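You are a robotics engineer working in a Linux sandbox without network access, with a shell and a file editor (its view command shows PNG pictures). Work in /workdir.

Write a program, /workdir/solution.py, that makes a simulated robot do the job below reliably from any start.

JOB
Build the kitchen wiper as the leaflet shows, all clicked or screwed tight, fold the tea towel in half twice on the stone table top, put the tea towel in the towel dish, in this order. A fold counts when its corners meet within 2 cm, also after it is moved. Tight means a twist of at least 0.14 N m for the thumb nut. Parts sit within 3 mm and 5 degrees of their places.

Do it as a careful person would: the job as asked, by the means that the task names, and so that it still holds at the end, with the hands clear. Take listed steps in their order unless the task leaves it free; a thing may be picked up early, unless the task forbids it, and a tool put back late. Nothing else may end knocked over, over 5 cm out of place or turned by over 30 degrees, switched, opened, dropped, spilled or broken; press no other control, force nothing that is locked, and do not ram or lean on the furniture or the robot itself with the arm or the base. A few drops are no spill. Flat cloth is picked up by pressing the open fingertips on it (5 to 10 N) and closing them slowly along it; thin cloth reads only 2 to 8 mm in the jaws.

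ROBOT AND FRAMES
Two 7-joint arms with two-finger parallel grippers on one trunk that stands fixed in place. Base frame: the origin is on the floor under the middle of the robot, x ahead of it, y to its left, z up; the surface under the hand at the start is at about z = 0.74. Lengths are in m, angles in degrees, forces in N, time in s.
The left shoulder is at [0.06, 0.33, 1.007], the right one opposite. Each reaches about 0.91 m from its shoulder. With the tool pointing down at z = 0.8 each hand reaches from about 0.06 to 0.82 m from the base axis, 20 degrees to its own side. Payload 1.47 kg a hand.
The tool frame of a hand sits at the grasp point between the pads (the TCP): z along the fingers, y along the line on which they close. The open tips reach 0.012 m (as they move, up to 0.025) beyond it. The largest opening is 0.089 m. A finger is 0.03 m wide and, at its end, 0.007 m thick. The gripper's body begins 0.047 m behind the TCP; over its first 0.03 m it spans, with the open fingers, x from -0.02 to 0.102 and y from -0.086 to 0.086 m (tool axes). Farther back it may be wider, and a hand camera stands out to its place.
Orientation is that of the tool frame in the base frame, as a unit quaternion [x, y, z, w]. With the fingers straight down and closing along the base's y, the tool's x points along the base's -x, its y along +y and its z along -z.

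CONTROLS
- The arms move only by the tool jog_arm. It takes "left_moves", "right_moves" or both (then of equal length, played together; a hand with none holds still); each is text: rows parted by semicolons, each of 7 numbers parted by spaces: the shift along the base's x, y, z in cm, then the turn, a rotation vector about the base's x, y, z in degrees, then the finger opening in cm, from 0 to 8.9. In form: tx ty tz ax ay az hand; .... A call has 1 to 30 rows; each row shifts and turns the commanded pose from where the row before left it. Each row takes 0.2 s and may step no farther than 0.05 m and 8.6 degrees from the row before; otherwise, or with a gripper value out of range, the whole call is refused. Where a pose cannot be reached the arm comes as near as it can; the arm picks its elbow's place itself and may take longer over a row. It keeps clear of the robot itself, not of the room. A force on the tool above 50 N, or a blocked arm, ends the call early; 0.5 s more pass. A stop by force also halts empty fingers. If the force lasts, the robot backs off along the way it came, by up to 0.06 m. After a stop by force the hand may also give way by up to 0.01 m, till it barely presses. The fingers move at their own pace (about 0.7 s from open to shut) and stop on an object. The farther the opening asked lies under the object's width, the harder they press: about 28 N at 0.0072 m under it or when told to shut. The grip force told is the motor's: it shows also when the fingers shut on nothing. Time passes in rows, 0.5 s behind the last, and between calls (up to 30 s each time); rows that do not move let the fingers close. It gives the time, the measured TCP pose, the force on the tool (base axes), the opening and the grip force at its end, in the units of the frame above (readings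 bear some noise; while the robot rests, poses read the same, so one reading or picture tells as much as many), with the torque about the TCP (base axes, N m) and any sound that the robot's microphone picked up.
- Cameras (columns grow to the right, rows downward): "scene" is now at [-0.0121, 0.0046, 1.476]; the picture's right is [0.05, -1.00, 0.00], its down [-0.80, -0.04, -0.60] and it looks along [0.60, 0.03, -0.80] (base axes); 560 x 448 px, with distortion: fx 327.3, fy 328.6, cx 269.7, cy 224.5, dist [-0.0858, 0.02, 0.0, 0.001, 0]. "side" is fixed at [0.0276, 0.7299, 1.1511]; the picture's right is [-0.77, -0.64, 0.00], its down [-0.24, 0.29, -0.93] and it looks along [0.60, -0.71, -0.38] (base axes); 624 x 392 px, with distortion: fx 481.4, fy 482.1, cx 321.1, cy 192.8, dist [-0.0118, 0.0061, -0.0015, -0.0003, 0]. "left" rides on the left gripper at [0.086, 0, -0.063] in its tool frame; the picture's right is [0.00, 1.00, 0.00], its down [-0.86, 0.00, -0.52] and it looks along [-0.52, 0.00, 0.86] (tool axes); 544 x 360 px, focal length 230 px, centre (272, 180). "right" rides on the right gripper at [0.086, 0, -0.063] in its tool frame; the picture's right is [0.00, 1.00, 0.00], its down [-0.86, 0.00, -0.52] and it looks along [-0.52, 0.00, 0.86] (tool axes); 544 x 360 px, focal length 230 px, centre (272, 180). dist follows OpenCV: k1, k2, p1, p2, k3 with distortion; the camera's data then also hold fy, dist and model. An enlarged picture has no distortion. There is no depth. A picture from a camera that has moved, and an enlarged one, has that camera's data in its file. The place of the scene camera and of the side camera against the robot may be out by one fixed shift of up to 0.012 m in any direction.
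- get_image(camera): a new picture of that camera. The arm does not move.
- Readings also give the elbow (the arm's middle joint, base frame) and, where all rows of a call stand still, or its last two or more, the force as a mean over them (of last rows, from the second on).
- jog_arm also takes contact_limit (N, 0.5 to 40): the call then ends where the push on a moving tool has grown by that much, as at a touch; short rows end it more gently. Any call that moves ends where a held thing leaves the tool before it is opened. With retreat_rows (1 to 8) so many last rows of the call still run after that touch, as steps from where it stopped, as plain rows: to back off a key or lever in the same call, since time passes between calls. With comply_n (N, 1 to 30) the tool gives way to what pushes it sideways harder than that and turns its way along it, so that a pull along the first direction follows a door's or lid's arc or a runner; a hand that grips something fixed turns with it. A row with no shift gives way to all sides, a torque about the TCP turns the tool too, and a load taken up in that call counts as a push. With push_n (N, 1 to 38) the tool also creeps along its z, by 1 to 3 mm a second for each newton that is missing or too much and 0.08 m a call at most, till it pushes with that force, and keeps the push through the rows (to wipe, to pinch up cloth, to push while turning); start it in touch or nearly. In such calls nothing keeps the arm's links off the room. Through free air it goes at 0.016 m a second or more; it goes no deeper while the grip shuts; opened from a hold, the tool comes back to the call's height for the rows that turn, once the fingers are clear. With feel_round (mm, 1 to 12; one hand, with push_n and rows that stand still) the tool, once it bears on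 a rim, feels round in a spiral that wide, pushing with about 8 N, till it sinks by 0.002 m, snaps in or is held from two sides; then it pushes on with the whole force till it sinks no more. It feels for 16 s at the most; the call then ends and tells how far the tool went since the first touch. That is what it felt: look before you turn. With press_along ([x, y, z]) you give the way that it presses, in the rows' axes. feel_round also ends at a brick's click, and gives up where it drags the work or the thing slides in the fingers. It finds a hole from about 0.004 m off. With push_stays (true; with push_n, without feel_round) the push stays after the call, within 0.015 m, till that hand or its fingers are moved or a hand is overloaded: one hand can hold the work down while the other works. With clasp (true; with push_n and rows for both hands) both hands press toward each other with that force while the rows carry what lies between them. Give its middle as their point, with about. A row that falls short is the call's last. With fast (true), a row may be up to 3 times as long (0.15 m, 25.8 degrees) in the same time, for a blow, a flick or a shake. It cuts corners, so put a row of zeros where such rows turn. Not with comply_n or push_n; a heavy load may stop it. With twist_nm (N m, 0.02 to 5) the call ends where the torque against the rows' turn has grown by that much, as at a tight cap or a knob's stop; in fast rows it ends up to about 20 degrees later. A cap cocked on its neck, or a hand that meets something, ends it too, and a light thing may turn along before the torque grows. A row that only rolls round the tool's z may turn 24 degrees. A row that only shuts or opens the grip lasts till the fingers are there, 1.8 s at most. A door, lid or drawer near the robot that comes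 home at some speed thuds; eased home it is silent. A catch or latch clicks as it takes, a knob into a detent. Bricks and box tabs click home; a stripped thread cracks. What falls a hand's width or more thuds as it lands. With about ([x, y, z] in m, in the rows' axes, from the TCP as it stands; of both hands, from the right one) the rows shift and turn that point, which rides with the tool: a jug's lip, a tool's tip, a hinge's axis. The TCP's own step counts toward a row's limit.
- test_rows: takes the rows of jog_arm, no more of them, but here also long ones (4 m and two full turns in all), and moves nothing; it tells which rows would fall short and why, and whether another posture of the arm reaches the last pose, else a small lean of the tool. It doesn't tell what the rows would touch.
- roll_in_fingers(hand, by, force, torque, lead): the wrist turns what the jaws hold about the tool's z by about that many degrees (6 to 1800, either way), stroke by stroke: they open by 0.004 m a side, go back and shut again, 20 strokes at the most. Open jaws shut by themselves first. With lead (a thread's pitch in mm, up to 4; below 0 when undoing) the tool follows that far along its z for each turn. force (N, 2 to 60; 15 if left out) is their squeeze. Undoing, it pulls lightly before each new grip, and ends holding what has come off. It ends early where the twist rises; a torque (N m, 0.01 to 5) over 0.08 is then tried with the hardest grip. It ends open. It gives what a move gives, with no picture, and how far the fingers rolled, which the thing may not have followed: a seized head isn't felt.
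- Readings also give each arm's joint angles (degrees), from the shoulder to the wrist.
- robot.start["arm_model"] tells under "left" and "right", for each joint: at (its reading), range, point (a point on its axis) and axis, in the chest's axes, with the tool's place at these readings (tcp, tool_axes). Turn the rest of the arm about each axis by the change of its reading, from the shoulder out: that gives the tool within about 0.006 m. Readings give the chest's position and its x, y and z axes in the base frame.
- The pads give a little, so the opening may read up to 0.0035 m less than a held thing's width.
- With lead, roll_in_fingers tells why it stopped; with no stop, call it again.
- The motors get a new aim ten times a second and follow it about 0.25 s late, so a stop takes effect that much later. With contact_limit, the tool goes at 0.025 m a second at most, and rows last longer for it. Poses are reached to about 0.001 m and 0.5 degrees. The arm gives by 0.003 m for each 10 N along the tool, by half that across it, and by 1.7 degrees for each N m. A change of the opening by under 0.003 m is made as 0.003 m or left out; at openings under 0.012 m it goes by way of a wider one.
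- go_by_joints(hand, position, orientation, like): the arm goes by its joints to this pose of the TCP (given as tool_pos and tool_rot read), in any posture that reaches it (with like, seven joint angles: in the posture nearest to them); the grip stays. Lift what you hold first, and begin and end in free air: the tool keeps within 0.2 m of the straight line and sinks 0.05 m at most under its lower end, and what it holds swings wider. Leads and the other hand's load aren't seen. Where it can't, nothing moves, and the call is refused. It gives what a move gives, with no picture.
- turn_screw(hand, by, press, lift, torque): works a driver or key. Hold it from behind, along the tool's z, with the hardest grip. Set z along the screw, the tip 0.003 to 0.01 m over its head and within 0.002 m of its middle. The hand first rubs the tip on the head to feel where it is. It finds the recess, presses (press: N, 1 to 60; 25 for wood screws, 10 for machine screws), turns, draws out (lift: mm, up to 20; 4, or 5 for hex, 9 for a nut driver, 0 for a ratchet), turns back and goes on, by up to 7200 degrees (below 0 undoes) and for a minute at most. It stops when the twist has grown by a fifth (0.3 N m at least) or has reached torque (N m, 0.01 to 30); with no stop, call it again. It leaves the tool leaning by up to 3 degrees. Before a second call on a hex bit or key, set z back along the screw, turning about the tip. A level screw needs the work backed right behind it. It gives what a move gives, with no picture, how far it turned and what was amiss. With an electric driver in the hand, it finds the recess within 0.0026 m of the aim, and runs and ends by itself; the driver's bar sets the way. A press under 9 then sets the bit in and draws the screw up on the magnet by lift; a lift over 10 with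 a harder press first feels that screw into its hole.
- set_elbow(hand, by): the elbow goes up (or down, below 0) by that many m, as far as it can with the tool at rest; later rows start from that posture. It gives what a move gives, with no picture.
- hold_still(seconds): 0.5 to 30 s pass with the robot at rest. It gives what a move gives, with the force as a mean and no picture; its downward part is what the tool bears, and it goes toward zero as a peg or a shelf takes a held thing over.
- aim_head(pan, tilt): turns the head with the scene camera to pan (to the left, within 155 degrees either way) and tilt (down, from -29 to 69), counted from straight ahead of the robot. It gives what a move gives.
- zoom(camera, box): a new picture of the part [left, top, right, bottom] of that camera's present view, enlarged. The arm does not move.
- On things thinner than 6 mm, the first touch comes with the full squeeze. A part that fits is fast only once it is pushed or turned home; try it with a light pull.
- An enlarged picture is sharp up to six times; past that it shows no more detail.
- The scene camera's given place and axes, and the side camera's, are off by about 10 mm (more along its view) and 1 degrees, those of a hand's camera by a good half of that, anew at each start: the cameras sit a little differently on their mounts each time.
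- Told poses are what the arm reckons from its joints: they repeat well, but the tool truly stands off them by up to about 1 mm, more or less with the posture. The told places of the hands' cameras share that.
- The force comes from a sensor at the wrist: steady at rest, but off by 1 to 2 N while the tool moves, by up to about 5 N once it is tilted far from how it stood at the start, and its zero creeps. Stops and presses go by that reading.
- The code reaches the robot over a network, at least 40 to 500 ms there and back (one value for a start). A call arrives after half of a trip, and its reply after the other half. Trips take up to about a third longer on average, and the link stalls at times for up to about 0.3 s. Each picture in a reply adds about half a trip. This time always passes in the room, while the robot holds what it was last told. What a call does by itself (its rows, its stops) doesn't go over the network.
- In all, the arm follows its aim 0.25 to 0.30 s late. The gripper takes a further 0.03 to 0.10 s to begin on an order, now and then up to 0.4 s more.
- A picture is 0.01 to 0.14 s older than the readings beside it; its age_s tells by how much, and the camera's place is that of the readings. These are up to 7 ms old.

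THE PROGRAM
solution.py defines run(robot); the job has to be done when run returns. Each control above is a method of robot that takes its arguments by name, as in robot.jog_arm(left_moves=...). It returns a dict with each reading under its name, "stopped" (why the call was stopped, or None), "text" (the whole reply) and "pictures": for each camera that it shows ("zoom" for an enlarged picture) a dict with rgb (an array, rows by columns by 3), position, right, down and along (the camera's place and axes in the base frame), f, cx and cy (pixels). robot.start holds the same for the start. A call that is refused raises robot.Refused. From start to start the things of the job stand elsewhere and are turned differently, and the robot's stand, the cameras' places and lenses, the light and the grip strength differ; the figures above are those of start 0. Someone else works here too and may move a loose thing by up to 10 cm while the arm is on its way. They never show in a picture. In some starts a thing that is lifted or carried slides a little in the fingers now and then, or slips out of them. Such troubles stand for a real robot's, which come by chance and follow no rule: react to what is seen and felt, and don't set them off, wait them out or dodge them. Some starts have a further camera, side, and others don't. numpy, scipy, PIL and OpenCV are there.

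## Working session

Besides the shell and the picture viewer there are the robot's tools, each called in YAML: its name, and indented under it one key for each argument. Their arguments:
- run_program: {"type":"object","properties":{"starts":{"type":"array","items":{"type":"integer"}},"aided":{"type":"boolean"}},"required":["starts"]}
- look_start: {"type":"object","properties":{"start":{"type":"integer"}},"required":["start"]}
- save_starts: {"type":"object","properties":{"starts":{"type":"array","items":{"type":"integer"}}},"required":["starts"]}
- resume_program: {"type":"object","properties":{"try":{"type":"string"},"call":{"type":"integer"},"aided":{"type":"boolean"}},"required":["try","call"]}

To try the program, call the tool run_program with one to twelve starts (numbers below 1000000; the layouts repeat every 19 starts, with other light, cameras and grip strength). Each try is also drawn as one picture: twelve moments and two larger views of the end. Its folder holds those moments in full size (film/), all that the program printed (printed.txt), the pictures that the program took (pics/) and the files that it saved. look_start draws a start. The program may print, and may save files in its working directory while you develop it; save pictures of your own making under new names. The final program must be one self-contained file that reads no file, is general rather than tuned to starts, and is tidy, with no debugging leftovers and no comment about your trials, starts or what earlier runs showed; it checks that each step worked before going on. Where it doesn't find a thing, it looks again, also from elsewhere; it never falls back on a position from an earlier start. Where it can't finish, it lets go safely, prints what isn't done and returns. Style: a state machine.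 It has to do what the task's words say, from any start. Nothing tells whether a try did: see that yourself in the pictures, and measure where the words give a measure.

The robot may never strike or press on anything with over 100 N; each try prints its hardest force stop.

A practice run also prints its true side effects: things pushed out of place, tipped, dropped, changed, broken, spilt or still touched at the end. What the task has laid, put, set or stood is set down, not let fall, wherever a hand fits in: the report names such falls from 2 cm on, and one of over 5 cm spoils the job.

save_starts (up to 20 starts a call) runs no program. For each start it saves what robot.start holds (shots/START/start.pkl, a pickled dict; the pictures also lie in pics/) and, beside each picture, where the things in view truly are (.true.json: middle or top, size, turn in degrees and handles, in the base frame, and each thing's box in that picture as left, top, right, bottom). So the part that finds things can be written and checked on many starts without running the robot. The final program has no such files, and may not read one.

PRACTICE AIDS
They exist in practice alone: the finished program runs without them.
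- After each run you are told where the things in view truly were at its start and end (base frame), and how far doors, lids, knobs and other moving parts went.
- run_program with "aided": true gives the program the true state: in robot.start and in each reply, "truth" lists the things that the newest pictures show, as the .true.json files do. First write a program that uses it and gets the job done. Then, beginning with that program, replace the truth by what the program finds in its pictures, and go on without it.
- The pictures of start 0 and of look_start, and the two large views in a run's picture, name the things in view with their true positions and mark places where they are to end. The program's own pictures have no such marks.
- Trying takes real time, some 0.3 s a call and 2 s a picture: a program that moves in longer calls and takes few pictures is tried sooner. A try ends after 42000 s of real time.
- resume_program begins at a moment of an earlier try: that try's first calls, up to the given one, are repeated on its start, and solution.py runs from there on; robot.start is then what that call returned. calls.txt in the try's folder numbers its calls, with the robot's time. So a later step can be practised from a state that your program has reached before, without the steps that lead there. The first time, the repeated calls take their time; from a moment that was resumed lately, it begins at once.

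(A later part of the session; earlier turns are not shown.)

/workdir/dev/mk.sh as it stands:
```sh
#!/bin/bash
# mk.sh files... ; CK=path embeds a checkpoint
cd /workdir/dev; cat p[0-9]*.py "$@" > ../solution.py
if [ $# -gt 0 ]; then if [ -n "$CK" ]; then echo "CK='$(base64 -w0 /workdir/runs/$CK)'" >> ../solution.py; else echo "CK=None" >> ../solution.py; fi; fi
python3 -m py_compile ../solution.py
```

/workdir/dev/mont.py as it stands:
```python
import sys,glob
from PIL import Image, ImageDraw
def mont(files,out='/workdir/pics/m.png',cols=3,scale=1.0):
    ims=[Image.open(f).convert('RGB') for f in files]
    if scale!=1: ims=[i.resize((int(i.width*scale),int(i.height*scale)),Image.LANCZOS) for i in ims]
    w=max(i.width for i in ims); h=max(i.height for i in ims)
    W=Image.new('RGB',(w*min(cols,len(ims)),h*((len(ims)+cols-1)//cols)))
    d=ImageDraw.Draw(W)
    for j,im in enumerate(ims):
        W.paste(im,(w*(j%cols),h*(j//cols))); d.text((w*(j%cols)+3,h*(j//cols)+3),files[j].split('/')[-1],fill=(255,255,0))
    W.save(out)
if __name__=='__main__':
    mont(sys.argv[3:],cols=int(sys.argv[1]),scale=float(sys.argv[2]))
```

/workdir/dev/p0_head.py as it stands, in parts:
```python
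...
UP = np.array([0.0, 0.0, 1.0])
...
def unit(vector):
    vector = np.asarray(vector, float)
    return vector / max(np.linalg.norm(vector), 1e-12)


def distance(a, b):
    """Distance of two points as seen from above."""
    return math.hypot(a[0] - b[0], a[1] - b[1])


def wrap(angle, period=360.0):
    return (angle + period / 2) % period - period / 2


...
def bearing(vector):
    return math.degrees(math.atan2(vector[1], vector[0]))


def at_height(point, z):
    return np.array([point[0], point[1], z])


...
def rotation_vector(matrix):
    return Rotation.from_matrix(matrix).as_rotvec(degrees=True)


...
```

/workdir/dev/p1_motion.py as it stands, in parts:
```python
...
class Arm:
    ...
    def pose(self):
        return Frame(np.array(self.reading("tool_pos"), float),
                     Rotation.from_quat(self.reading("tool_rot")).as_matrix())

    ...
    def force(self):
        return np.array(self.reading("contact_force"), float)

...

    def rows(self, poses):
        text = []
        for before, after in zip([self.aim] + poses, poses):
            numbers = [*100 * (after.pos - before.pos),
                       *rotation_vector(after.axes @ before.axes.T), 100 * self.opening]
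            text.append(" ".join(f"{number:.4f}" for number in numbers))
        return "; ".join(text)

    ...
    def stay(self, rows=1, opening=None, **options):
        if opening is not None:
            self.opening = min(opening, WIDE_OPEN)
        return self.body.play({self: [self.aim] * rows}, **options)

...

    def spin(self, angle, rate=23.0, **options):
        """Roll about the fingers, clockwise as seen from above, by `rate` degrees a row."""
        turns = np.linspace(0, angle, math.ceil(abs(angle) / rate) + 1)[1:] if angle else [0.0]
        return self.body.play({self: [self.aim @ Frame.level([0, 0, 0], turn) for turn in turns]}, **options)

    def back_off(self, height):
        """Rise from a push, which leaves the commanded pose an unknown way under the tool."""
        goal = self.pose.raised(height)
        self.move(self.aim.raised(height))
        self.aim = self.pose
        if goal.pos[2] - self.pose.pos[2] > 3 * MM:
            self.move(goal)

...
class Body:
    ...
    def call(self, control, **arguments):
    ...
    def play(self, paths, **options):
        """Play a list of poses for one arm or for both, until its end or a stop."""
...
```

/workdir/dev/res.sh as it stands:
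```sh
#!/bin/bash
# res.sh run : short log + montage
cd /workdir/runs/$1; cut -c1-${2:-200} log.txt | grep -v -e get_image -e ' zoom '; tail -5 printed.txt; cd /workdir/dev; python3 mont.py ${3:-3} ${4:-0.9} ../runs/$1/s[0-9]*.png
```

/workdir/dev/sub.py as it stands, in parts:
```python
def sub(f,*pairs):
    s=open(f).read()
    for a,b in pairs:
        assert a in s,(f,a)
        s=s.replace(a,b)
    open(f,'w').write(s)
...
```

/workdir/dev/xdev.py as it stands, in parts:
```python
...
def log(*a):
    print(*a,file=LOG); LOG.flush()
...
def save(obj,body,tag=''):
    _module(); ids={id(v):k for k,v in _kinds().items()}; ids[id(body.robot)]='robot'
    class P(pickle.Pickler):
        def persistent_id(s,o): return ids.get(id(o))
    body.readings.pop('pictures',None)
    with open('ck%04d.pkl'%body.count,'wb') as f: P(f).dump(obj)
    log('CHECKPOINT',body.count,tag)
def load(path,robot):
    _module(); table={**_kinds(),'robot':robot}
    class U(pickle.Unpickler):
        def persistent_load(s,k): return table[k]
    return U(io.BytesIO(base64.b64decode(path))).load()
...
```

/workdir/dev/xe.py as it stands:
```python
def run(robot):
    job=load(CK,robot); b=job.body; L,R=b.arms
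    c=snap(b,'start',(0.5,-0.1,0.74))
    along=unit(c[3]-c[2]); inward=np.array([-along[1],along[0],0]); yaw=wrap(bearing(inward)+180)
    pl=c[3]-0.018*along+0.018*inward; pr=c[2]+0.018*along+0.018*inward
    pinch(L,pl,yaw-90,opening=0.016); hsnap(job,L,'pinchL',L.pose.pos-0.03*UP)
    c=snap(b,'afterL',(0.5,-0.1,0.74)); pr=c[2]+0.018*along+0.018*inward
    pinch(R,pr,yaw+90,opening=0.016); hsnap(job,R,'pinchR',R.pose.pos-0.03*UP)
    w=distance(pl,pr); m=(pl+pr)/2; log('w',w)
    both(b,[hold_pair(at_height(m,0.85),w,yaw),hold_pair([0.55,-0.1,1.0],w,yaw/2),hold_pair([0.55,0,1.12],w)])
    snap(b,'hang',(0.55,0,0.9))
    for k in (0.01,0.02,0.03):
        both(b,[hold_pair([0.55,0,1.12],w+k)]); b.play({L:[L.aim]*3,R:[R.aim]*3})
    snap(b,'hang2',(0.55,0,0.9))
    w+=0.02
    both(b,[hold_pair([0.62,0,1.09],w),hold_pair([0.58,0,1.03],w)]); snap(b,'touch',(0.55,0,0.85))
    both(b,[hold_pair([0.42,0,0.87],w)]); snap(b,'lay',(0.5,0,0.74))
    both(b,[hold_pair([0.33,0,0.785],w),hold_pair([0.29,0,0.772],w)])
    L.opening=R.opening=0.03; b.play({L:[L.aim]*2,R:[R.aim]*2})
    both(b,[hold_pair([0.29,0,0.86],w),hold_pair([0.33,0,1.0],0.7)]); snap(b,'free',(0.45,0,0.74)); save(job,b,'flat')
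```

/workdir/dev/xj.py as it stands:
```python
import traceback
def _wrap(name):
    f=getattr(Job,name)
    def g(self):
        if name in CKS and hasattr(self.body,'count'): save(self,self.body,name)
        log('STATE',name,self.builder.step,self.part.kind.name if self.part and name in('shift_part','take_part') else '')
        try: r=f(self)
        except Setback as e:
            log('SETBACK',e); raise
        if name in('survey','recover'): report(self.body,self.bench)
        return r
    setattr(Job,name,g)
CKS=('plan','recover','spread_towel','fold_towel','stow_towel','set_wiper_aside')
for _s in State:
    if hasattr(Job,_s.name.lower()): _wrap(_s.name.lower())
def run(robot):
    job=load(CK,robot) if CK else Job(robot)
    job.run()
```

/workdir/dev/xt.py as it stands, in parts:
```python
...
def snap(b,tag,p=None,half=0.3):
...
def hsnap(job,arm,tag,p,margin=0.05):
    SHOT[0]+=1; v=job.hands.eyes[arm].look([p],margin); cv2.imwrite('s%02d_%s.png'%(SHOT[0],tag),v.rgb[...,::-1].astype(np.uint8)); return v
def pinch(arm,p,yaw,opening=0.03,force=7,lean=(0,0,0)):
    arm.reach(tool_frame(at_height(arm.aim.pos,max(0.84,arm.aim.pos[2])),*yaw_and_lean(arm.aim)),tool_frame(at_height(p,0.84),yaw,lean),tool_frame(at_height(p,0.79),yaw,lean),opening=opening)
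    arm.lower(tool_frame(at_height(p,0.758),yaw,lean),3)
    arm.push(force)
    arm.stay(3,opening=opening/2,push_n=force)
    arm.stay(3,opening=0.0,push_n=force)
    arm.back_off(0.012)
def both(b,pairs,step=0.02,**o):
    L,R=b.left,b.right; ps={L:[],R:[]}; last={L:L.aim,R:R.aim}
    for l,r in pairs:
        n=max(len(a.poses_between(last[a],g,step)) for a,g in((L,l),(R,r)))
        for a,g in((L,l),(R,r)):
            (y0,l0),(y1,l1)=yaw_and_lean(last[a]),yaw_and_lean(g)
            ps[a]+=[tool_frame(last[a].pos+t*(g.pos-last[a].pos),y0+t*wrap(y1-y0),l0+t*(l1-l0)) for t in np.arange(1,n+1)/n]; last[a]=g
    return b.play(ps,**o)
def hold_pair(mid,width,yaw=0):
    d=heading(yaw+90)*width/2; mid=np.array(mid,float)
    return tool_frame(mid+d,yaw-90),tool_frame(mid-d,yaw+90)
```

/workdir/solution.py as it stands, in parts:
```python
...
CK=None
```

```bash
cd /workdir/dev && ./res.sh 027_start6 170 3 0.9 | head -24
```

```text
TOWEL start [[0.447, -0.034, 0.741], [0.415, -0.105, 0.741], [0.559, -0.286, 0.741], [0.616, -0.106, 0.741]] {'centre': [0.495, -0.135, 0.755], 'corners': [[0.625, -0.167
473 t744.2 jog_ l 25  [ 0.5943 -0.118   0.7892] y-107.5 l0.2 F [ 0.4 -0.1 -0.2] Tz 0.0 g 0.0159 0.0 
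474 t746.2 jog_ l 7 {'contact_limit': 3} [ 0.5943 -0.1182  0.7675] y-107.6 l0.1 F [0.6 0.  1.1] Tz -0.01 g 0.0159 0.1 stopped in row 7 (left hand): TOUCH
475 t747.5 jog_ l 3 {'push_n': 7} [ 0.5946 -0.1185  0.7671] y-107.6 l0.5 F [0.1 0.  6.3] Tz -0.01 g 0.0159 0.0 
476 t749.0 jog_ l 3 {'push_n': 7} [ 0.5951 -0.1184  0.7666] y-107.6 l0.3 F [-0.7  0.7  7.7] Tz 0.0 g 0.0065 1.8 
477 t755.0 jog_ l 3 {'push_n': 7} [ 0.5951 -0.1189  0.7662] y-107.6 l0.3 F [-0.5  0.8  7.4] Tz 0.0 g 0.0 13.4 
478 t755.9 jog_ l 1  [ 0.5935 -0.1176  0.7718] y-107.6 l0.1 F [ 0.4  0.1 -0.6] Tz -0.01 g 0.0 13.3 
479 t756.8 jog_ l 1  [ 0.5949 -0.119   0.7796] y-107.6 l0.1 F [ 0.3  0.  -0.2] Tz -0.01 g 0.0 13.8 
TOWEL afterL [[0.447, -0.034, 0.741], [0.415, -0.105, 0.741], [0.559, -0.286, 0.741], [0.619, -0.103, 0.741]] {'centre': [0.495, -0.135, 0.755], 'corners': [[0.619, -0.10
483 t761.4 jog_ r 13  [ 0.5475 -0.2634  0.7903] y72.5 l0.1 F [0.1 0.  0.3] Tz 0.0 g 0.0157 0.1 
484 t763.4 jog_ r 7 {'contact_limit': 3} [ 0.5462 -0.2635  0.7684] y72.5 l0.1 F [ 0.  -0.1  1.1] Tz 0.0 g 0.0157 0.0 stopped in row 7 (right hand): TOUCH
485 t764.7 jog_ r 3 {'push_n': 7} [ 0.547  -0.2634  0.7679] y72.5 l0.0 F [-1.3 -0.5  7.5] Tz 0.0 g 0.0159 0.9 
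486 t766.2 jog_ r 3 {'push_n': 7} [ 0.5471 -0.2629  0.7675] y72.5 l0.1 F [-1.4  0.6  7.7] Tz -0.01 g 0.0059 0.8 
487 t767.6 jog_ r 3 {'push_n': 7} [ 0.5468 -0.263   0.7668] y72.4 l0.2 F [-1.3 -0.4  7.6] Tz -0.01 g 0.0 17.2 
488 t768.5 jog_ r 1  [ 0.546  -0.2631  0.7748] y72.5 l0.1 F [-0.2 -0.1  0. ] Tz 0.0 g 0.0 16.1 
489 t769.4 jog_ r 1  [ 0.546  -0.2631  0.7788] y72.5 l0.1 F [0. 0. 0.] Tz 0.0 g 0.0 17.0 
w 0.1528094277307147
491 t774.5 jog_ l 21  [0.5501 0.0766 1.1216] y-90.2 l0.3 F [ 0.3 -0.1 -0.2] Tz -0.01 g 0.0 13.0 
491 t774.5 jog_ r 21  [ 0.5499 -0.0768  1.1204] y90.2 l0.3 F [ 0.  -0.1  0.2] Tz 0.01 g 0.0 16.5 
TOWEL hang [[0.448, -0.033, 0.741], [0.415, -0.104, 0.741], [0.558, -0.298, 0.741], [0.619, -0.102, 0.741]] {'centre': [0.497, -0.136, 0.754], 'corners': [[0.629, -0.196,
494 t775.9 jog_ l 1  [0.5497 0.0816 1.1209] y-90.2 l0.3 F [ 0.2 -0.1 -0.4] Tz -0.01 g 0.0 13.6 
494 t775.9 jog_ r 1  [ 0.55  -0.081  1.12 ] y90.2 l0.3 F [-0.2  0.1 -0.1] Tz 0.01 g 0.0 16.7 
495 t777.2 jog_ l 3  [0.5499 0.0814 1.1212] y-90.2 l0.2 F [ 0.2 -0.1 -0.1] Tz 0.0 g 0.0 14.1 
495 t777.2 jog_ r 3  [ 0.5499 -0.0818  1.1203] y90.0 l0.3 F [-0.2  0.1  0.2] Tz 0.01 g 0.0 17.0 
```

View /workdir/pics/m.png

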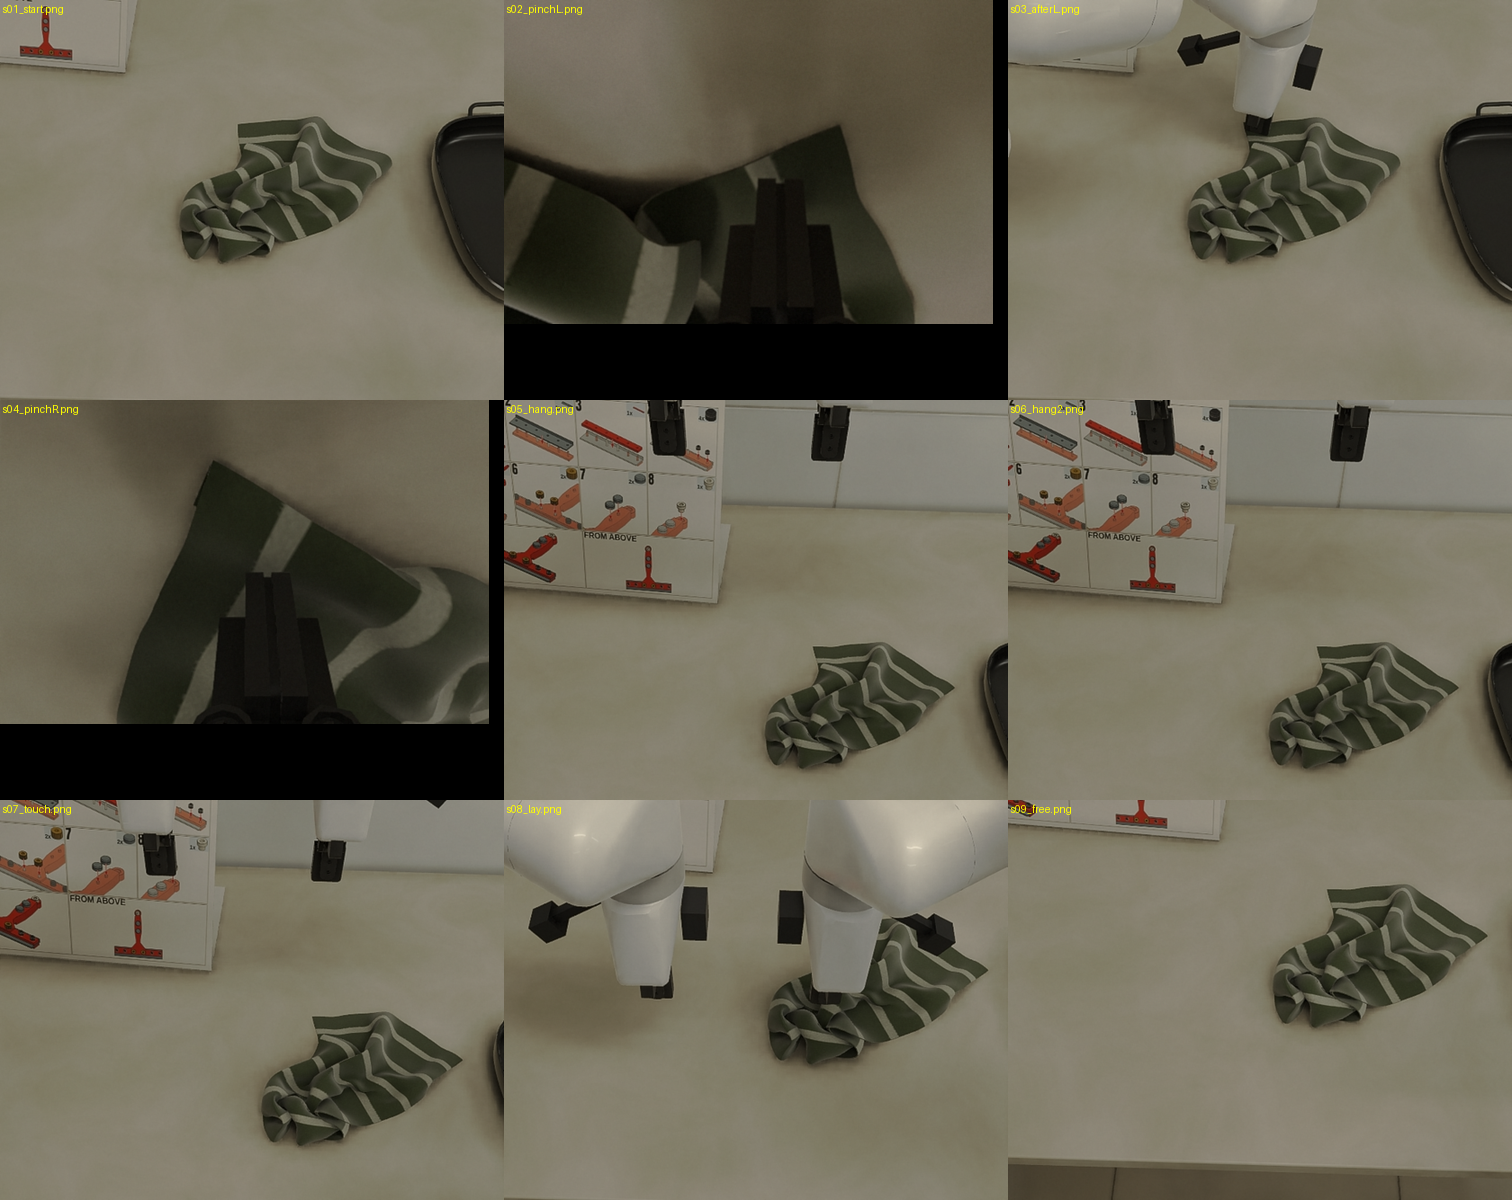

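```bash
cd /workdir/dev && sed -i 's/opening=0.016/opening=0.035/; s/0.018\*/0.022*/g' xe.py && CK=026_start6/ck0470.pkl ./mk.sh xdev.py xj.py xt.py xe.py
```

```text
(no output)
```

resume_program:
  try: "026_start6"
  call: 470
  aided: true

```text
start 6: the program ran to its end; ended at 799 s after 42 calls; force stops 0; side effects: none; picture: runs/028_start6/film.png
truly, at the start (base frame, m): wiper head middle [0.381, 0.098, 0.757], turned 94.0 degrees; rubber strip middle [0.311, 0.15, 0.746], turned -90.0 degrees; clamp bar middle [0.536, 0.048, 0.744], turned 89.0 degrees; wiper handle middle [0.462, 0.379, 0.754], turned -92.0 degrees; black button middle [0.578, 0.269, 0.745], turned -177.0 degrees; black button middle [0.315, 0.471, 0.745], turned 37.0 degrees; black button middle [0.312, 0.308, 0.745], turned 93.0 degrees; black button middle [0.659, 0.348, 0.745], turned -73.0 degrees; thumb nut middle [0.661, 0.491, 0.746], turned 47.0 degrees; thumb nut middle [0.298, 0.386, 0.746], turned -62.0 degrees; grip pad middle [0.251, 0.221, 0.745], turned -22.0 degrees; grip pad middle [0.521, 0.232, 0.745], turned 87.0 degrees; hanging eyelet middle [0.622, 0.299, 0.749], turned 33.0 degrees; tea towel middle [0.495, -0.135, 0.755], its own corners [[0.447, -0.034, 0.741], [0.415, -0.105, 0.741], [0.559, -0.286, 0.741], [0.616, -0.106, 0.741]], 41% lying open; stone table top top [0.59, 0.0, 0.74], turned -90.0 degrees; towel dish top [0.483, -0.445, 0.744], turned -84.0 degrees
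truly, at the end (base frame, m): wiper head middle [0.377, 0.402, 0.757], turned 179.0 degrees; rubber strip middle [0.377, 0.398, 0.753], turned -1.0 degrees; clamp bar middle [0.377, 0.402, 0.755], turned 179.0 degrees; wiper handle middle [0.378, 0.495, 0.755], turned 0.0 degrees; black button middle [0.445, 0.4, 0.765], turned -128.0 degrees; black button middle [0.485, 0.399, 0.765], turned 45.0 degrees; black button middle [0.309, 0.403, 0.765], turned 159.0 degrees; black button middle [0.269, 0.404, 0.765], turned -45.0 degrees; thumb nut middle [0.401, 0.401, 0.77], turned 77.0 degrees; thumb nut middle [0.353, 0.402, 0.77], turned -17.0 degrees; grip pad middle [0.379, 0.539, 0.769], turned 68.0 degrees; grip pad middle [0.378, 0.503, 0.769], turned 156.0 degrees; hanging eyelet middle [0.379, 0.587, 0.756], turned 102.0 degrees; tea towel middle [0.436, -0.046, 0.749], its own corners [[0.507, 0.006, 0.741], [0.568, -0.103, 0.741], [0.263, -0.136, 0.756], [0.468, -0.121, 0.743]], 41% lying open; stone table top top [0.59, 0.0, 0.74], turned -90.0 degrees; towel dish top [0.483, -0.445, 0.744], turned -84.0 degrees
```

```bash
cd /workdir/dev && ./res.sh 028_start6 150 3 0.9 | grep -v 'jog_ . 1 '
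```

```text
TOWEL start [[0.447, -0.034, 0.741], [0.415, -0.105, 0.741], [0.559, -0.286, 0.741], [0.616, -0.106, 0.741]] {'centre': [0.495, -0.135, 0.755], 'corne
473 t744.3 jog_ l 25  [ 0.5885 -0.1204  0.7895] y-107.5 l0.1 F [ 0.3  0.1 -0.5] Tz 0.0 g 0.0351 0.0 
474 t746.3 jog_ l 7 {'contact_limit': 3} [ 0.5884 -0.1204  0.7685] y-107.5 l0.1 F [ 0.6 -0.2  0.2] Tz -0.01 g 0.0351 0.1 stopped in row 7 (left hand):
475 t747.6 jog_ l 3 {'push_n': 7} [ 0.5888 -0.1205  0.7666] y-107.5 l0.3 F [0.4 0.1 6.3] Tz -0.01 g 0.0351 0.2 
476 t749.3 jog_ l 3 {'push_n': 7} [ 0.5888 -0.1208  0.767 ] y-107.5 l0.5 F [ 1.  -0.8  6.3] Tz 0.0 g 0.0173 1.2 
477 t755.4 jog_ l 3 {'push_n': 7} [ 0.5891 -0.1206  0.7663] y-107.5 l0.3 F [-0.1  0.4  6.3] Tz -0.01 g 0.0 14.5 
TOWEL afterL [[0.449, -0.033, 0.741], [0.415, -0.103, 0.741], [0.559, -0.286, 0.741], [0.617, -0.101, 0.741]] {'centre': [0.497, -0.135, 0.754], 'corn
483 t761.5 jog_ r 13  [ 0.5444 -0.2576  0.7897] y72.6 l0.0 F [-0.1  0.   0.3] Tz 0.0 g 0.0348 0.1 
484 t763.6 jog_ r 7 {'contact_limit': 3} [ 0.5443 -0.2578  0.7674] y72.6 l0.0 F [0.1 0.  1.3] Tz 0.01 g 0.0348 0.1 stopped in row 7 (right hand): TOUC
485 t764.9 jog_ r 3 {'push_n': 7} [ 0.5446 -0.2577  0.767 ] y72.6 l0.1 F [-0.7 -0.4  7.7] Tz 0.01 g 0.0351 0.8 
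486 t766.5 jog_ r 3 {'push_n': 7} [ 0.5443 -0.2571  0.7676] y72.6 l0.2 F [-0.9  0.9  6.3] Tz -0.02 g 0.0173 0.6 
487 t768.6 jog_ r 3 {'push_n': 7} [ 0.5442 -0.2575  0.7671] y72.5 l0.4 F [-1.3 -0.1  7.7] Tz -0.02 g 0.0019 23.8 
w 0.1448094277307147
491 t775.4 jog_ l 21  [0.5503 0.0721 1.1202] y-90.0 l0.2 F [ 0.3 -0.4 -0.3] Tz -0.01 g 0.0 14.2 
491 t775.4 jog_ r 21  [ 0.5512 -0.0738  1.1205] y90.0 l0.4 F [-0.1  0.  -0.3] Tz -0.02 g 0.0019 24.5 
TOWEL hang [[0.576, -0.005, 0.741], [0.552, -0.089, 0.795], [0.559, -0.129, 1.101], [0.611, -0.067, 0.91]] {'centre': [0.55, -0.049, 0.931], 'corners'
495 t778.1 jog_ l 3  [0.5502 0.0766 1.1202] y-90.2 l0.2 F [ 0.1 -0.2 -0.2] Tz 0.0 g 0.0 14.7 
495 t778.1 jog_ r 3  [ 0.551  -0.0778  1.1213] y90.0 l0.3 F [ 0.  -0.1 -0.1] Tz -0.03 g 0.0019 23.4 
497 t780.2 jog_ l 3  [0.55   0.082  1.1205] y-90.2 l0.2 F [ 0.1 -0.1 -0.3] Tz 0.0 g 0.0 14.1 
497 t780.2 jog_ r 3  [ 0.5511 -0.0828  1.1213] y90.0 l0.3 F [ 0.   0.1 -0.1] Tz -0.03 g 0.0019 23.6 
499 t782.4 jog_ l 3  [0.5498 0.0869 1.1206] y-90.2 l0.2 F [ 0.2 -0.3 -0.7] Tz 0.0 g 0.0 15.0 
499 t782.4 jog_ r 3  [ 0.5512 -0.0881  1.121 ] y90.0 l0.3 F [ 0.   0.  -0.1] Tz -0.03 g 0.0019 23.3 
TOWEL hang2 [[0.577, -0.017, 0.741], [0.549, -0.102, 0.794], [0.56, -0.144, 1.101], [0.608, -0.085, 0.908]] {'centre': [0.549, -0.064, 0.931], 'corner
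502 t785.1 jog_ l 8  [0.5797 0.0822 1.0309] y-90.2 l0.0 F [ 0.1  0.  -0.2] Tz -0.01 g 0.0 14.6 
502 t785.1 jog_ r 8  [ 0.5803 -0.0834  1.0312] y89.8 l0.3 F [0.  0.  0.2] Tz -0.03 g 0.0019 24.3 
TOWEL touch [[0.582, -0.018, 0.741], [0.609, -0.1, 0.741], [0.589, -0.139, 1.011], [0.623, -0.088, 0.815]] {'centre': [0.588, -0.059, 0.851], 'corners
505 t788.7 jog_ l 12  [0.4207 0.0822 0.872 ] y-90.2 l0.0 F [ 0.4  0.  -0.3] Tz -0.01 g 0.0 13.9 
505 t788.7 jog_ r 12  [ 0.4216 -0.0838  0.8709] y89.8 l0.3 F [-0.1  0.   0. ] Tz -0.03 g 0.0019 23.3 
TOWEL lay [[0.58, -0.015, 0.741], [0.601, -0.106, 0.741], [0.436, -0.137, 0.851], [0.534, -0.106, 0.765]] {'centre': [0.52, -0.052, 0.768], 'corners':
508 t791.9 jog_ l 10  [0.2901 0.0822 0.7732] y-90.2 l0.0 F [ 0.   0.1 -0.3] Tz -0.01 g 0.0 14.5 
508 t791.9 jog_ r 10  [ 0.2916 -0.0836  0.774 ] y89.8 l0.3 F [-0.1  0.2  0.5] Tz -0.03 g 0.0019 23.6 
509 t793.2 jog_ l 2  [0.2899 0.0821 0.7733] y-90.2 l0.2 F [ 0.2  0.  -0.3] Tz 0.0 g 0.03 0.0 
509 t793.2 jog_ r 2  [ 0.2917 -0.0838  0.7739] y89.8 l0.3 F [-0.2  0.1  0.2] Tz -0.01 g 0.03 0.0 
510 t798.1 jog_ l 21  [0.3309 0.3493 1.0028] y-90.2 l0.0 F [ 0.  -0.3 -0.1] Tz -0.01 g 0.03 0.1 
510 t798.1 jog_ r 21  [ 0.3319 -0.3511  1.0027] y90.0 l0.5 F [ 0.2  0.2 -0.1] Tz 0.0 g 0.03 0.0 
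TOWEL free [[0.507, 0.006, 0.741], [0.568, -0.103, 0.741], [0.263, -0.136, 0.756], [0.468, -0.121, 0.743]] {'centre': [0.436, -0.046, 0.749], 'corners
CHECKPOINT 512 flat
```

View /workdir/pics/m.png

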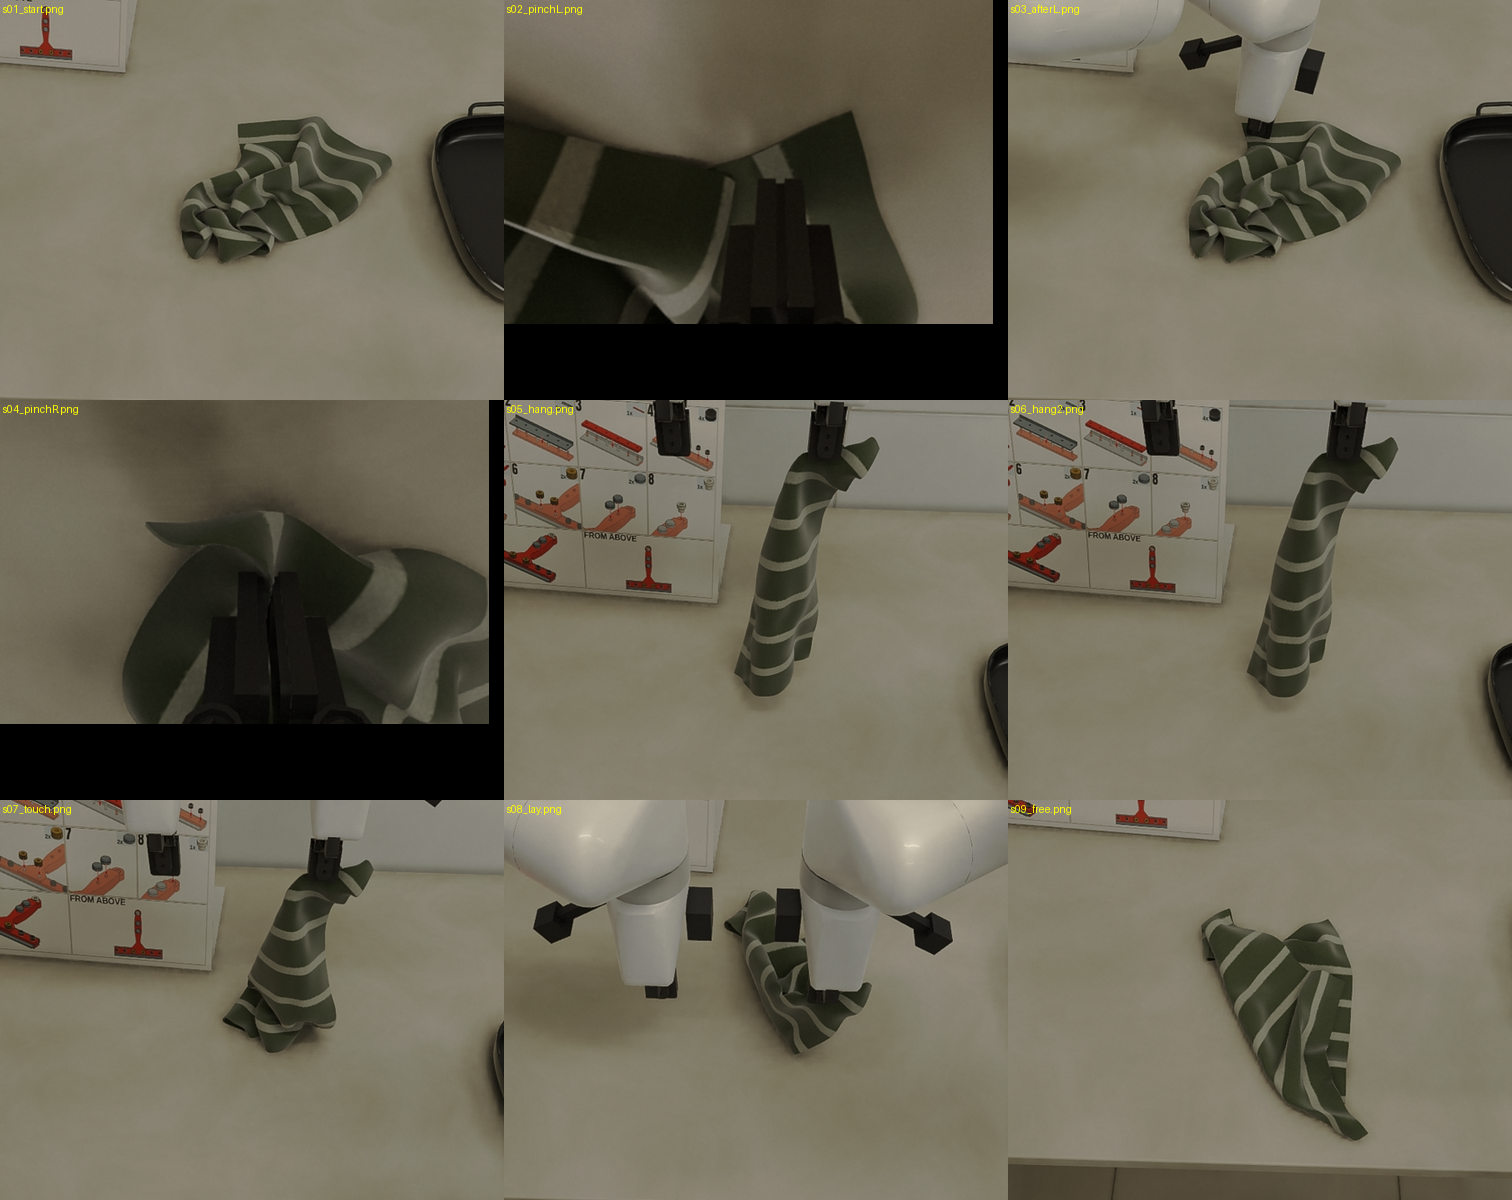

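```bash
cd /workdir/dev && cat sub.py && python3 - <<'EOF'
from sub import *
sub('p1_motion.py','''    def rows(self, poses):
        text = []
        for before, after in zip([self.aim] + poses, poses):
            numbers = [*100 * (after.pos - before.pos),
                       *rotation_vector(after.axes @ before.axes.T), 100 * self.opening]
''','''    def rows(self, poses, openings=None):
        text = []
        for before, after, opening in zip([self.aim] + poses, poses, openings or itertools.repeat(self.opening)):
            numbers = [*100 * (after.pos - before.pos),
                       *rotation_vector(after.axes @ before.axes.T), 100 * opening]
''')
sub('p1_motion.py','''    def spin(self''','''    def shut_slowly(self, force, step=0.004):
        """Shut the fingers bit by bit while they push with this force."""
        openings = [*np.linspace(self.opening, 0.0, math.floor(self.opening / step) + 1)[1:], 0.0]
        moves = self.rows([self.aim] * len(openings), openings)
        self.body.call("jog_arm", push_n=force, **{f"{self.side}_moves": moves})
        self.aim, self.opening = self.pose, 0.0

    def spin(self''')
sub('xt.py','''    arm.stay(3,opening=opening/2,push_n=force)
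    arm.stay(3,opening=0.0,push_n=force)
    arm.back_off(0.012)''','''    arm.shut_slowly(force)
    arm.back_off(0.012)
    return arm.width>0.0008''')
EOF
cat > xe.py <<'EOF'
def run(robot):
    job=load(CK,robot); b=job.body; L,R=b.arms
    c=snap(b,'start',(0.5,-0.1,0.74))
    along=unit(c[3]-c[2]); inward=np.array([-along[1],along[0],0]); yaw=wrap(bearing(inward)+180)
    for k,(a,i,o,y) in enumerate([(0.022,0.022,0.035,-90),(0.025,0.022,0.035,-135),(0.03,0.03,0.04,-90),(0.03,0.03,0.05,-135)]):
        pl=c[3]-a*along+i*inward
        ok=pinch(L,pl,yaw+y,opening=o); hsnap(job,L,'pinchL',L.pose.pos-0.03*UP)
        c=snap(b,'afterL',(0.5,-0.1,0.74))
        if ok: break
    pr=c[2]+0.02*along+0.02*inward
    pinch(R,pr,yaw+90,opening=0.035); hsnap(job,R,'pinchR',R.pose.pos-0.03*UP)
    w=distance(pl,pr); m=(pl+pr)/2; log('w',w)
    both(b,[hold_pair(at_height(m,0.85),w,yaw),hold_pair([0.55,-0.1,1.0],w,yaw/2),hold_pair([0.55,0,1.12],w)])
    snap(b,'hang',(0.55,0,0.9))
    for k in (0.01,0.02,0.03):
        both(b,[hold_pair([0.55,0,1.12],w+k)]); b.play({L:[L.aim]*3,R:[R.aim]*3})
    snap(b,'hang2',(0.55,0,0.9))
    w+=0.02
    both(b,[hold_pair([0.62,0,1.09],w),hold_pair([0.58,0,1.03],w)]); snap(b,'touch',(0.55,0,0.85))
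    both(b,[hold_pair([0.42,0,0.87],w)])
    both(b,[hold_pair([0.33,0,0.785],w),hold_pair([0.29,0,0.772],w)])
    L.opening=R.opening=0.03; b.play({L:[L.aim]*2,R:[R.aim]*2})
    both(b,[hold_pair([0.29,0,0.86],w),hold_pair([0.33,0,1.0],0.7)]); snap(b,'free',(0.45,0,0.74)); save(job,b,'flat')
EOF
CK=026_start6/ck0470.pkl ./mk.sh xdev.py xj.py xt.py xe.py
```

```text
def sub(f,*pairs):
    s=open(f).read()
    for a,b in pairs:
        assert a in s,(f,a)
        s=s.replace(a,b)
    open(f,'w').write(s)
def between(f,a,b,new):
    s=open(f).read(); i=s.index(a); j=s.index(b,i) if b else len(s)
    open(f,'w').write(s[:i]+new+s[j:])Traceback (most recent call last):
  File "<stdin>", line 2, in <module>
  File "/workdir/dev/sub.py", line 3, in sub
    for a,b in pairs:
        ^^^
ValueError: too many values to unpack (expected 2)
```

resume_program:
  try: "026_start6"
  call: 470
  aided: true

```text
start 6: the program ran to its end; ended at 846 s after 70 calls; force stops 0; side effects: none; picture: runs/029_start6/film.png
truly, at the start (base frame, m): wiper head middle [0.381, 0.098, 0.757], turned 94.0 degrees; rubber strip middle [0.311, 0.15, 0.746], turned -90.0 degrees; clamp bar middle [0.536, 0.048, 0.744], turned 89.0 degrees; wiper handle middle [0.462, 0.379, 0.754], turned -92.0 degrees; black button middle [0.578, 0.269, 0.745], turned -177.0 degrees; black button middle [0.315, 0.471, 0.745], turned 37.0 degrees; black button middle [0.312, 0.308, 0.745], turned 93.0 degrees; black button middle [0.659, 0.348, 0.745], turned -73.0 degrees; thumb nut middle [0.661, 0.491, 0.746], turned 47.0 degrees; thumb nut middle [0.298, 0.386, 0.746], turned -62.0 degrees; grip pad middle [0.251, 0.221, 0.745], turned -22.0 degrees; grip pad middle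 [0.521, 0.232, 0.745], turned 87.0 degrees; hanging eyelet middle [0.622, 0.299, 0.749], turned 33.0 degrees; tea towel middle [0.495, -0.135, 0.755], its own corners [[0.447, -0.034, 0.741], [0.415, -0.105, 0.741], [0.559, -0.286, 0.741], [0.616, -0.106, 0.741]], 41% lying open; stone table top top [0.59, 0.0, 0.74], turned -90.0 degrees; towel dish top [0.483, -0.445, 0.744], turned -84.0 degrees
truly, at the end (base frame, m): wiper head middle [0.377, 0.402, 0.757], turned 179.0 degrees; rubber strip middle [0.377, 0.398, 0.753], turned -1.0 degrees; clamp bar middle [0.377, 0.402, 0.755], turned 179.0 degrees; wiper handle middle [0.378, 0.495, 0.755], turned 0.0 degrees; black button middle [0.445, 0.4, 0.765], turned -128.0 degrees; black button middle [0.485, 0.399, 0.765], turned 45.0 degrees; black button middle [0.309, 0.403, 0.765], turned 159.0 degrees; black button middle [0.269, 0.404, 0.765], turned -45.0 degrees; thumb nut middle [0.401, 0.401, 0.77], turned 77.0 degrees; thumb nut middle [0.353, 0.402, 0.77], turned -17.0 degrees; grip pad middle [0.379, 0.539, 0.769], turned 68.0 degrees; grip pad middle [0.378, 0.503, 0.769], turned 156.0 degrees; hanging eyelet middle [0.379, 0.587, 0.756], turned 102.0 degrees; tea towel middle [0.368, 0.021, 0.748], its own corners [[0.458, 0.147, 0.749], [0.515, 0.016, 0.741], [0.293, -0.14, 0.756], [0.371, 0.048, 0.752]], 57% lying open; stone table top top [0.59, 0.0, 0.74], turned -90.0 degrees; towel dish top [0.483, -0.445, 0.744], turned -84.0 degrees
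```

```bash
cd /workdir/dev && ./res.sh 029_start6 150 4 0.7 | grep -v 'jog_ . 1 '
```

```text
TOWEL start [[0.447, -0.034, 0.741], [0.415, -0.105, 0.741], [0.559, -0.286, 0.741], [0.616, -0.106, 0.741]] {'centre': [0.495, -0.135, 0.755], 'corne
473 t744.3 jog_ l 25  [ 0.5882 -0.1205  0.7891] y-107.6 l0.2 F [ 0.4  0.  -0.2] Tz 0.0 g 0.0351 0.0 
474 t746.3 jog_ l 7 {'contact_limit': 3} [ 0.588  -0.1206  0.7687] y-107.6 l0.2 F [0.6 0.2 0.4] Tz -0.01 g 0.0348 0.1 stopped in row 7 (left hand): TO
475 t747.6 jog_ l 3 {'push_n': 7} [ 0.5887 -0.1206  0.7668] y-107.6 l0.3 F [0.4 0.4 5.9] Tz -0.01 g 0.0351 0.4 
476 t749.3 jog_ l 3 {'push_n': 7} [ 0.5888 -0.1209  0.7671] y-107.7 l0.4 F [-0.2  0.3  6.5] Tz -0.01 g 0.0173 1.1 
477 t755.3 jog_ l 3 {'push_n': 7} [ 0.5891 -0.1207  0.7664] y-107.5 l0.5 F [0.7 0.5 7.1] Tz -0.01 g 0.0 13.6 
TOWEL afterL [[0.448, -0.033, 0.741], [0.415, -0.105, 0.741], [0.559, -0.286, 0.741], [0.615, -0.098, 0.741]] {'centre': [0.495, -0.134, 0.754], 'corn
483 t761.0 jog_ l 12  [ 0.5868 -0.1156  0.7895] y-152.6 l0.3 F [0.4 0.  0.2] Tz -0.01 g 0.0348 0.1 
484 t763.1 jog_ l 7 {'contact_limit': 3} [ 0.5868 -0.1154  0.7673] y-152.5 l0.4 F [ 0.  -0.2  1.2] Tz 0.0 g 0.0348 0.0 stopped in row 7 (left hand): T
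485 t764.4 jog_ l 3 {'push_n': 7} [ 0.5871 -0.1156  0.767 ] y-152.5 l0.2 F [-0.2  0.2  6.4] Tz 0.0 g 0.0351 0.3 
486 t766.1 jog_ l 3 {'push_n': 7} [ 0.5875 -0.1152  0.7675] y-152.5 l0.3 F [-0.4  0.4  6.4] Tz -0.01 g 0.0151 0.6 
487 t772.1 jog_ l 3 {'push_n': 7} [ 0.5874 -0.1151  0.7671] y-152.5 l0.5 F [0.6 0.5 7. ] Tz -0.02 g 0.0032 2.6 
TOWEL afterL [[0.451, -0.033, 0.741], [0.416, -0.095, 0.741], [0.561, -0.288, 0.741], [0.623, -0.105, 0.741]] {'centre': [0.502, -0.136, 0.754], 'corn
493 t778.3 jog_ l 12  [ 0.5852 -0.1245  0.7905] y-107.6 l0.2 F [0.  0.2 0. ] Tz 0.0 g 0.0397 0.0 
494 t780.3 jog_ l 7 {'contact_limit': 3} [ 0.5851 -0.1246  0.7686] y-107.6 l0.0 F [-0.2 -0.4  0.8] Tz -0.01 g 0.0397 0.2 stopped in row 7 (left hand):
495 t781.6 jog_ l 3 {'push_n': 7} [ 0.5851 -0.1248  0.7681] y-107.6 l0.2 F [-0.2  0.2  5.8] Tz -0.01 g 0.04 0.7 
496 t783.7 jog_ l 3 {'push_n': 7} [ 0.5853 -0.1258  0.769 ] y-107.7 l0.1 F [-1.3  0.6  6.9] Tz -0.01 g 0.0208 0.9 
497 t785.4 jog_ l 3 {'push_n': 7} [ 0.585  -0.1252  0.7684] y-107.8 l0.3 F [-0.8  0.5  6.7] Tz -0.01 g 0.0 22.3 
TOWEL afterL [[0.456, -0.026, 0.741], [0.421, -0.082, 0.741], [0.562, -0.289, 0.741], [0.641, -0.117, 0.741]] {'centre': [0.509, -0.137, 0.753], 'corn
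503 t791.0 jog_ l 12  [ 0.6042 -0.1363  0.7913] y-152.2 l0.1 F [0.3 0.  0.1] Tz 0.0 g 0.05 0.1 
504 t793.1 jog_ l 7 {'contact_limit': 3} [ 0.6039 -0.1366  0.7663] y-152.2 l0.2 F [0.4 0.3 1. ] Tz -0.01 g 0.05 0.4 stopped in row 7 (left hand): TOUC
505 t794.4 jog_ l 3 {'push_n': 7} [ 0.6036 -0.1358  0.7653] y-152.2 l0.3 F [0.4 0.6 5.5] Tz -0.02 g 0.0505 1.5 
506 t796.3 jog_ l 3 {'push_n': 7} [ 0.604  -0.1363  0.7678] y-152.5 l0.3 F [0.1 0.4 6.9] Tz -0.02 g 0.0251 0.5 
507 t802.3 jog_ l 3 {'push_n': 7} [ 0.6043 -0.1368  0.767 ] y-152.5 l0.2 F [0.  0.4 6.6] Tz -0.02 g 0.0051 5.3 
TOWEL afterL [[0.459, -0.024, 0.741], [0.43, -0.073, 0.741], [0.568, -0.299, 0.741], [0.648, -0.135, 0.741]] {'centre': [0.52, -0.148, 0.755], 'corner
513 t809.0 jog_ r 13  [ 0.5546 -0.2736  0.7895] y72.8 l0.3 F [0.  0.  0.5] Tz 0.01 g 0.0348 0.0 
514 t811.1 jog_ r 7 {'contact_limit': 3} [ 0.555  -0.274   0.7674] y72.8 l0.3 F [-0.2  0.1  1.3] Tz 0.0 g 0.0351 0.9 stopped in row 7 (right hand): TO
515 t812.4 jog_ r 3 {'push_n': 7} [ 0.5551 -0.2741  0.767 ] y72.8 l0.3 F [-1.  -0.3  7.5] Tz 0.01 g 0.0351 1.0 
516 t814.1 jog_ r 3 {'push_n': 7} [ 0.5546 -0.2736  0.7675] y72.3 l0.1 F [-1.3  0.8  7.2] Tz -0.01 g 0.0173 0.4 
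517 t815.8 jog_ r 3 {'push_n': 7} [ 0.5549 -0.2734  0.7669] y72.4 l0.1 F [-1.3  0.7  6.9] Tz -0.01 g 0.0019 23.8 
w 0.14562063112905013
521 t823.3 jog_ l 24  [0.5497 0.0735 1.1192] y-89.8 l0.3 F [ 0.2 -0.1 -0.8] Tz -0.04 g 0.0019 27.9 
521 t823.3 jog_ r 24  [ 0.5511 -0.073   1.1215] y90.2 l0.3 F [ 0.  -0.1  0.1] Tz -0.02 g 0.0019 23.3 
TOWEL hang [[0.581, 0.049, 0.895], [0.515, -0.001, 0.81], [0.565, -0.133, 1.096], [0.524, 0.041, 1.006]] {'centre': [0.543, 0.011, 1.0], 'corners': [[
525 t825.9 jog_ l 3  [0.5506 0.0781 1.1192] y-89.9 l0.3 F [ 0.7  0.  -0.3] Tz -0.04 g 0.0019 27.7 
525 t825.9 jog_ r 3  [ 0.5508 -0.0779  1.1208] y90.1 l0.3 F [0.1 0.1 0. ] Tz -0.02 g 0.0019 23.3 
527 t828.1 jog_ l 3  [0.5502 0.0835 1.1198] y-89.8 l0.3 F [ 0.2 -0.3 -0.3] Tz -0.04 g 0.0019 27.6 
527 t828.1 jog_ r 3  [ 0.5508 -0.0829  1.1206] y90.1 l0.3 F [0.  0.2 0. ] Tz -0.03 g 0.0019 23.3 
529 t830.2 jog_ l 3  [0.55   0.0881 1.1193] y-89.8 l0.3 F [ 0.4  0.  -0.5] Tz -0.05 g 0.0019 27.8 
529 t830.2 jog_ r 3  [ 0.5507 -0.0874  1.1206] y90.1 l0.4 F [ 0.   0.2 -0.1] Tz -0.02 g 0.0019 23.4 
TOWEL hang2 [[0.576, 0.075, 0.892], [0.521, 0.006, 0.809], [0.565, -0.148, 1.095], [0.534, 0.05, 1.003]] {'centre': [0.544, 0.016, 1.0], 'corners': [[
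532 t833.0 jog_ l 8  [0.5796 0.0839 1.0298] y-89.9 l0.2 F [ 0.2  0.1 -0.2] Tz -0.04 g 0.0019 27.4 
532 t833.0 jog_ r 8  [ 0.5808 -0.0829  1.0313] y90.1 l0.4 F [0.1 0.1 0.2] Tz -0.02 g 0.0019 23.7 
TOWEL touch [[0.601, 0.068, 0.802], [0.527, 0.0, 0.741], [0.595, -0.143, 1.005], [0.556, 0.048, 0.914]] {'centre': [0.574, 0.015, 0.91], 'corners': [[
535 t836.6 jog_ l 12  [0.4202 0.0832 0.87  ] y-89.9 l0.2 F [ 0.2 -0.2 -0.3] Tz -0.04 g 0.0019 27.6 
535 t836.6 jog_ r 12  [ 0.4207 -0.0827  0.8716] y90.1 l0.4 F [0.1 0.  0.1] Tz -0.03 g 0.0019 23.6 
536 t839.3 jog_ l 10  [0.2906 0.0835 0.7736] y-89.8 l0.3 F [1.5 0.5 2.7] Tz -0.02 g 0.0024 27.6 
536 t839.3 jog_ r 10  [ 0.2911 -0.0832  0.7733] y90.0 l0.3 F [ 0.  -0.2  0.5] Tz -0.02 g 0.0019 23.2 
537 t840.6 jog_ l 2  [0.2904 0.0839 0.7723] y-89.8 l0.2 F [ 0.4  0.1 -0.3] Tz 0.0 g 0.03 0.1 
537 t840.6 jog_ r 2  [ 0.2913 -0.0832  0.7734] y90.0 l0.3 F [ 0.  -0.1  0.3] Tz 0.01 g 0.03 0.0 
538 t845.5 jog_ l 21  [0.3302 0.3514 1.0014] y-89.8 l0.3 F [ 0.4  0.1 -0.2] Tz -0.01 g 0.0305 0.0 
538 t845.5 jog_ r 21  [ 0.3311 -0.3504  1.0025] y90.1 l0.5 F [0.  0.1 0.1] Tz 0.0 g 0.03 0.0 
TOWEL free [[0.458, 0.147, 0.749], [0.515, 0.016, 0.741], [0.293, -0.14, 0.756], [0.371, 0.048, 0.752]] {'centre': [0.368, 0.021, 0.748], 'corners': [
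CHECKPOINT 540 flat
```

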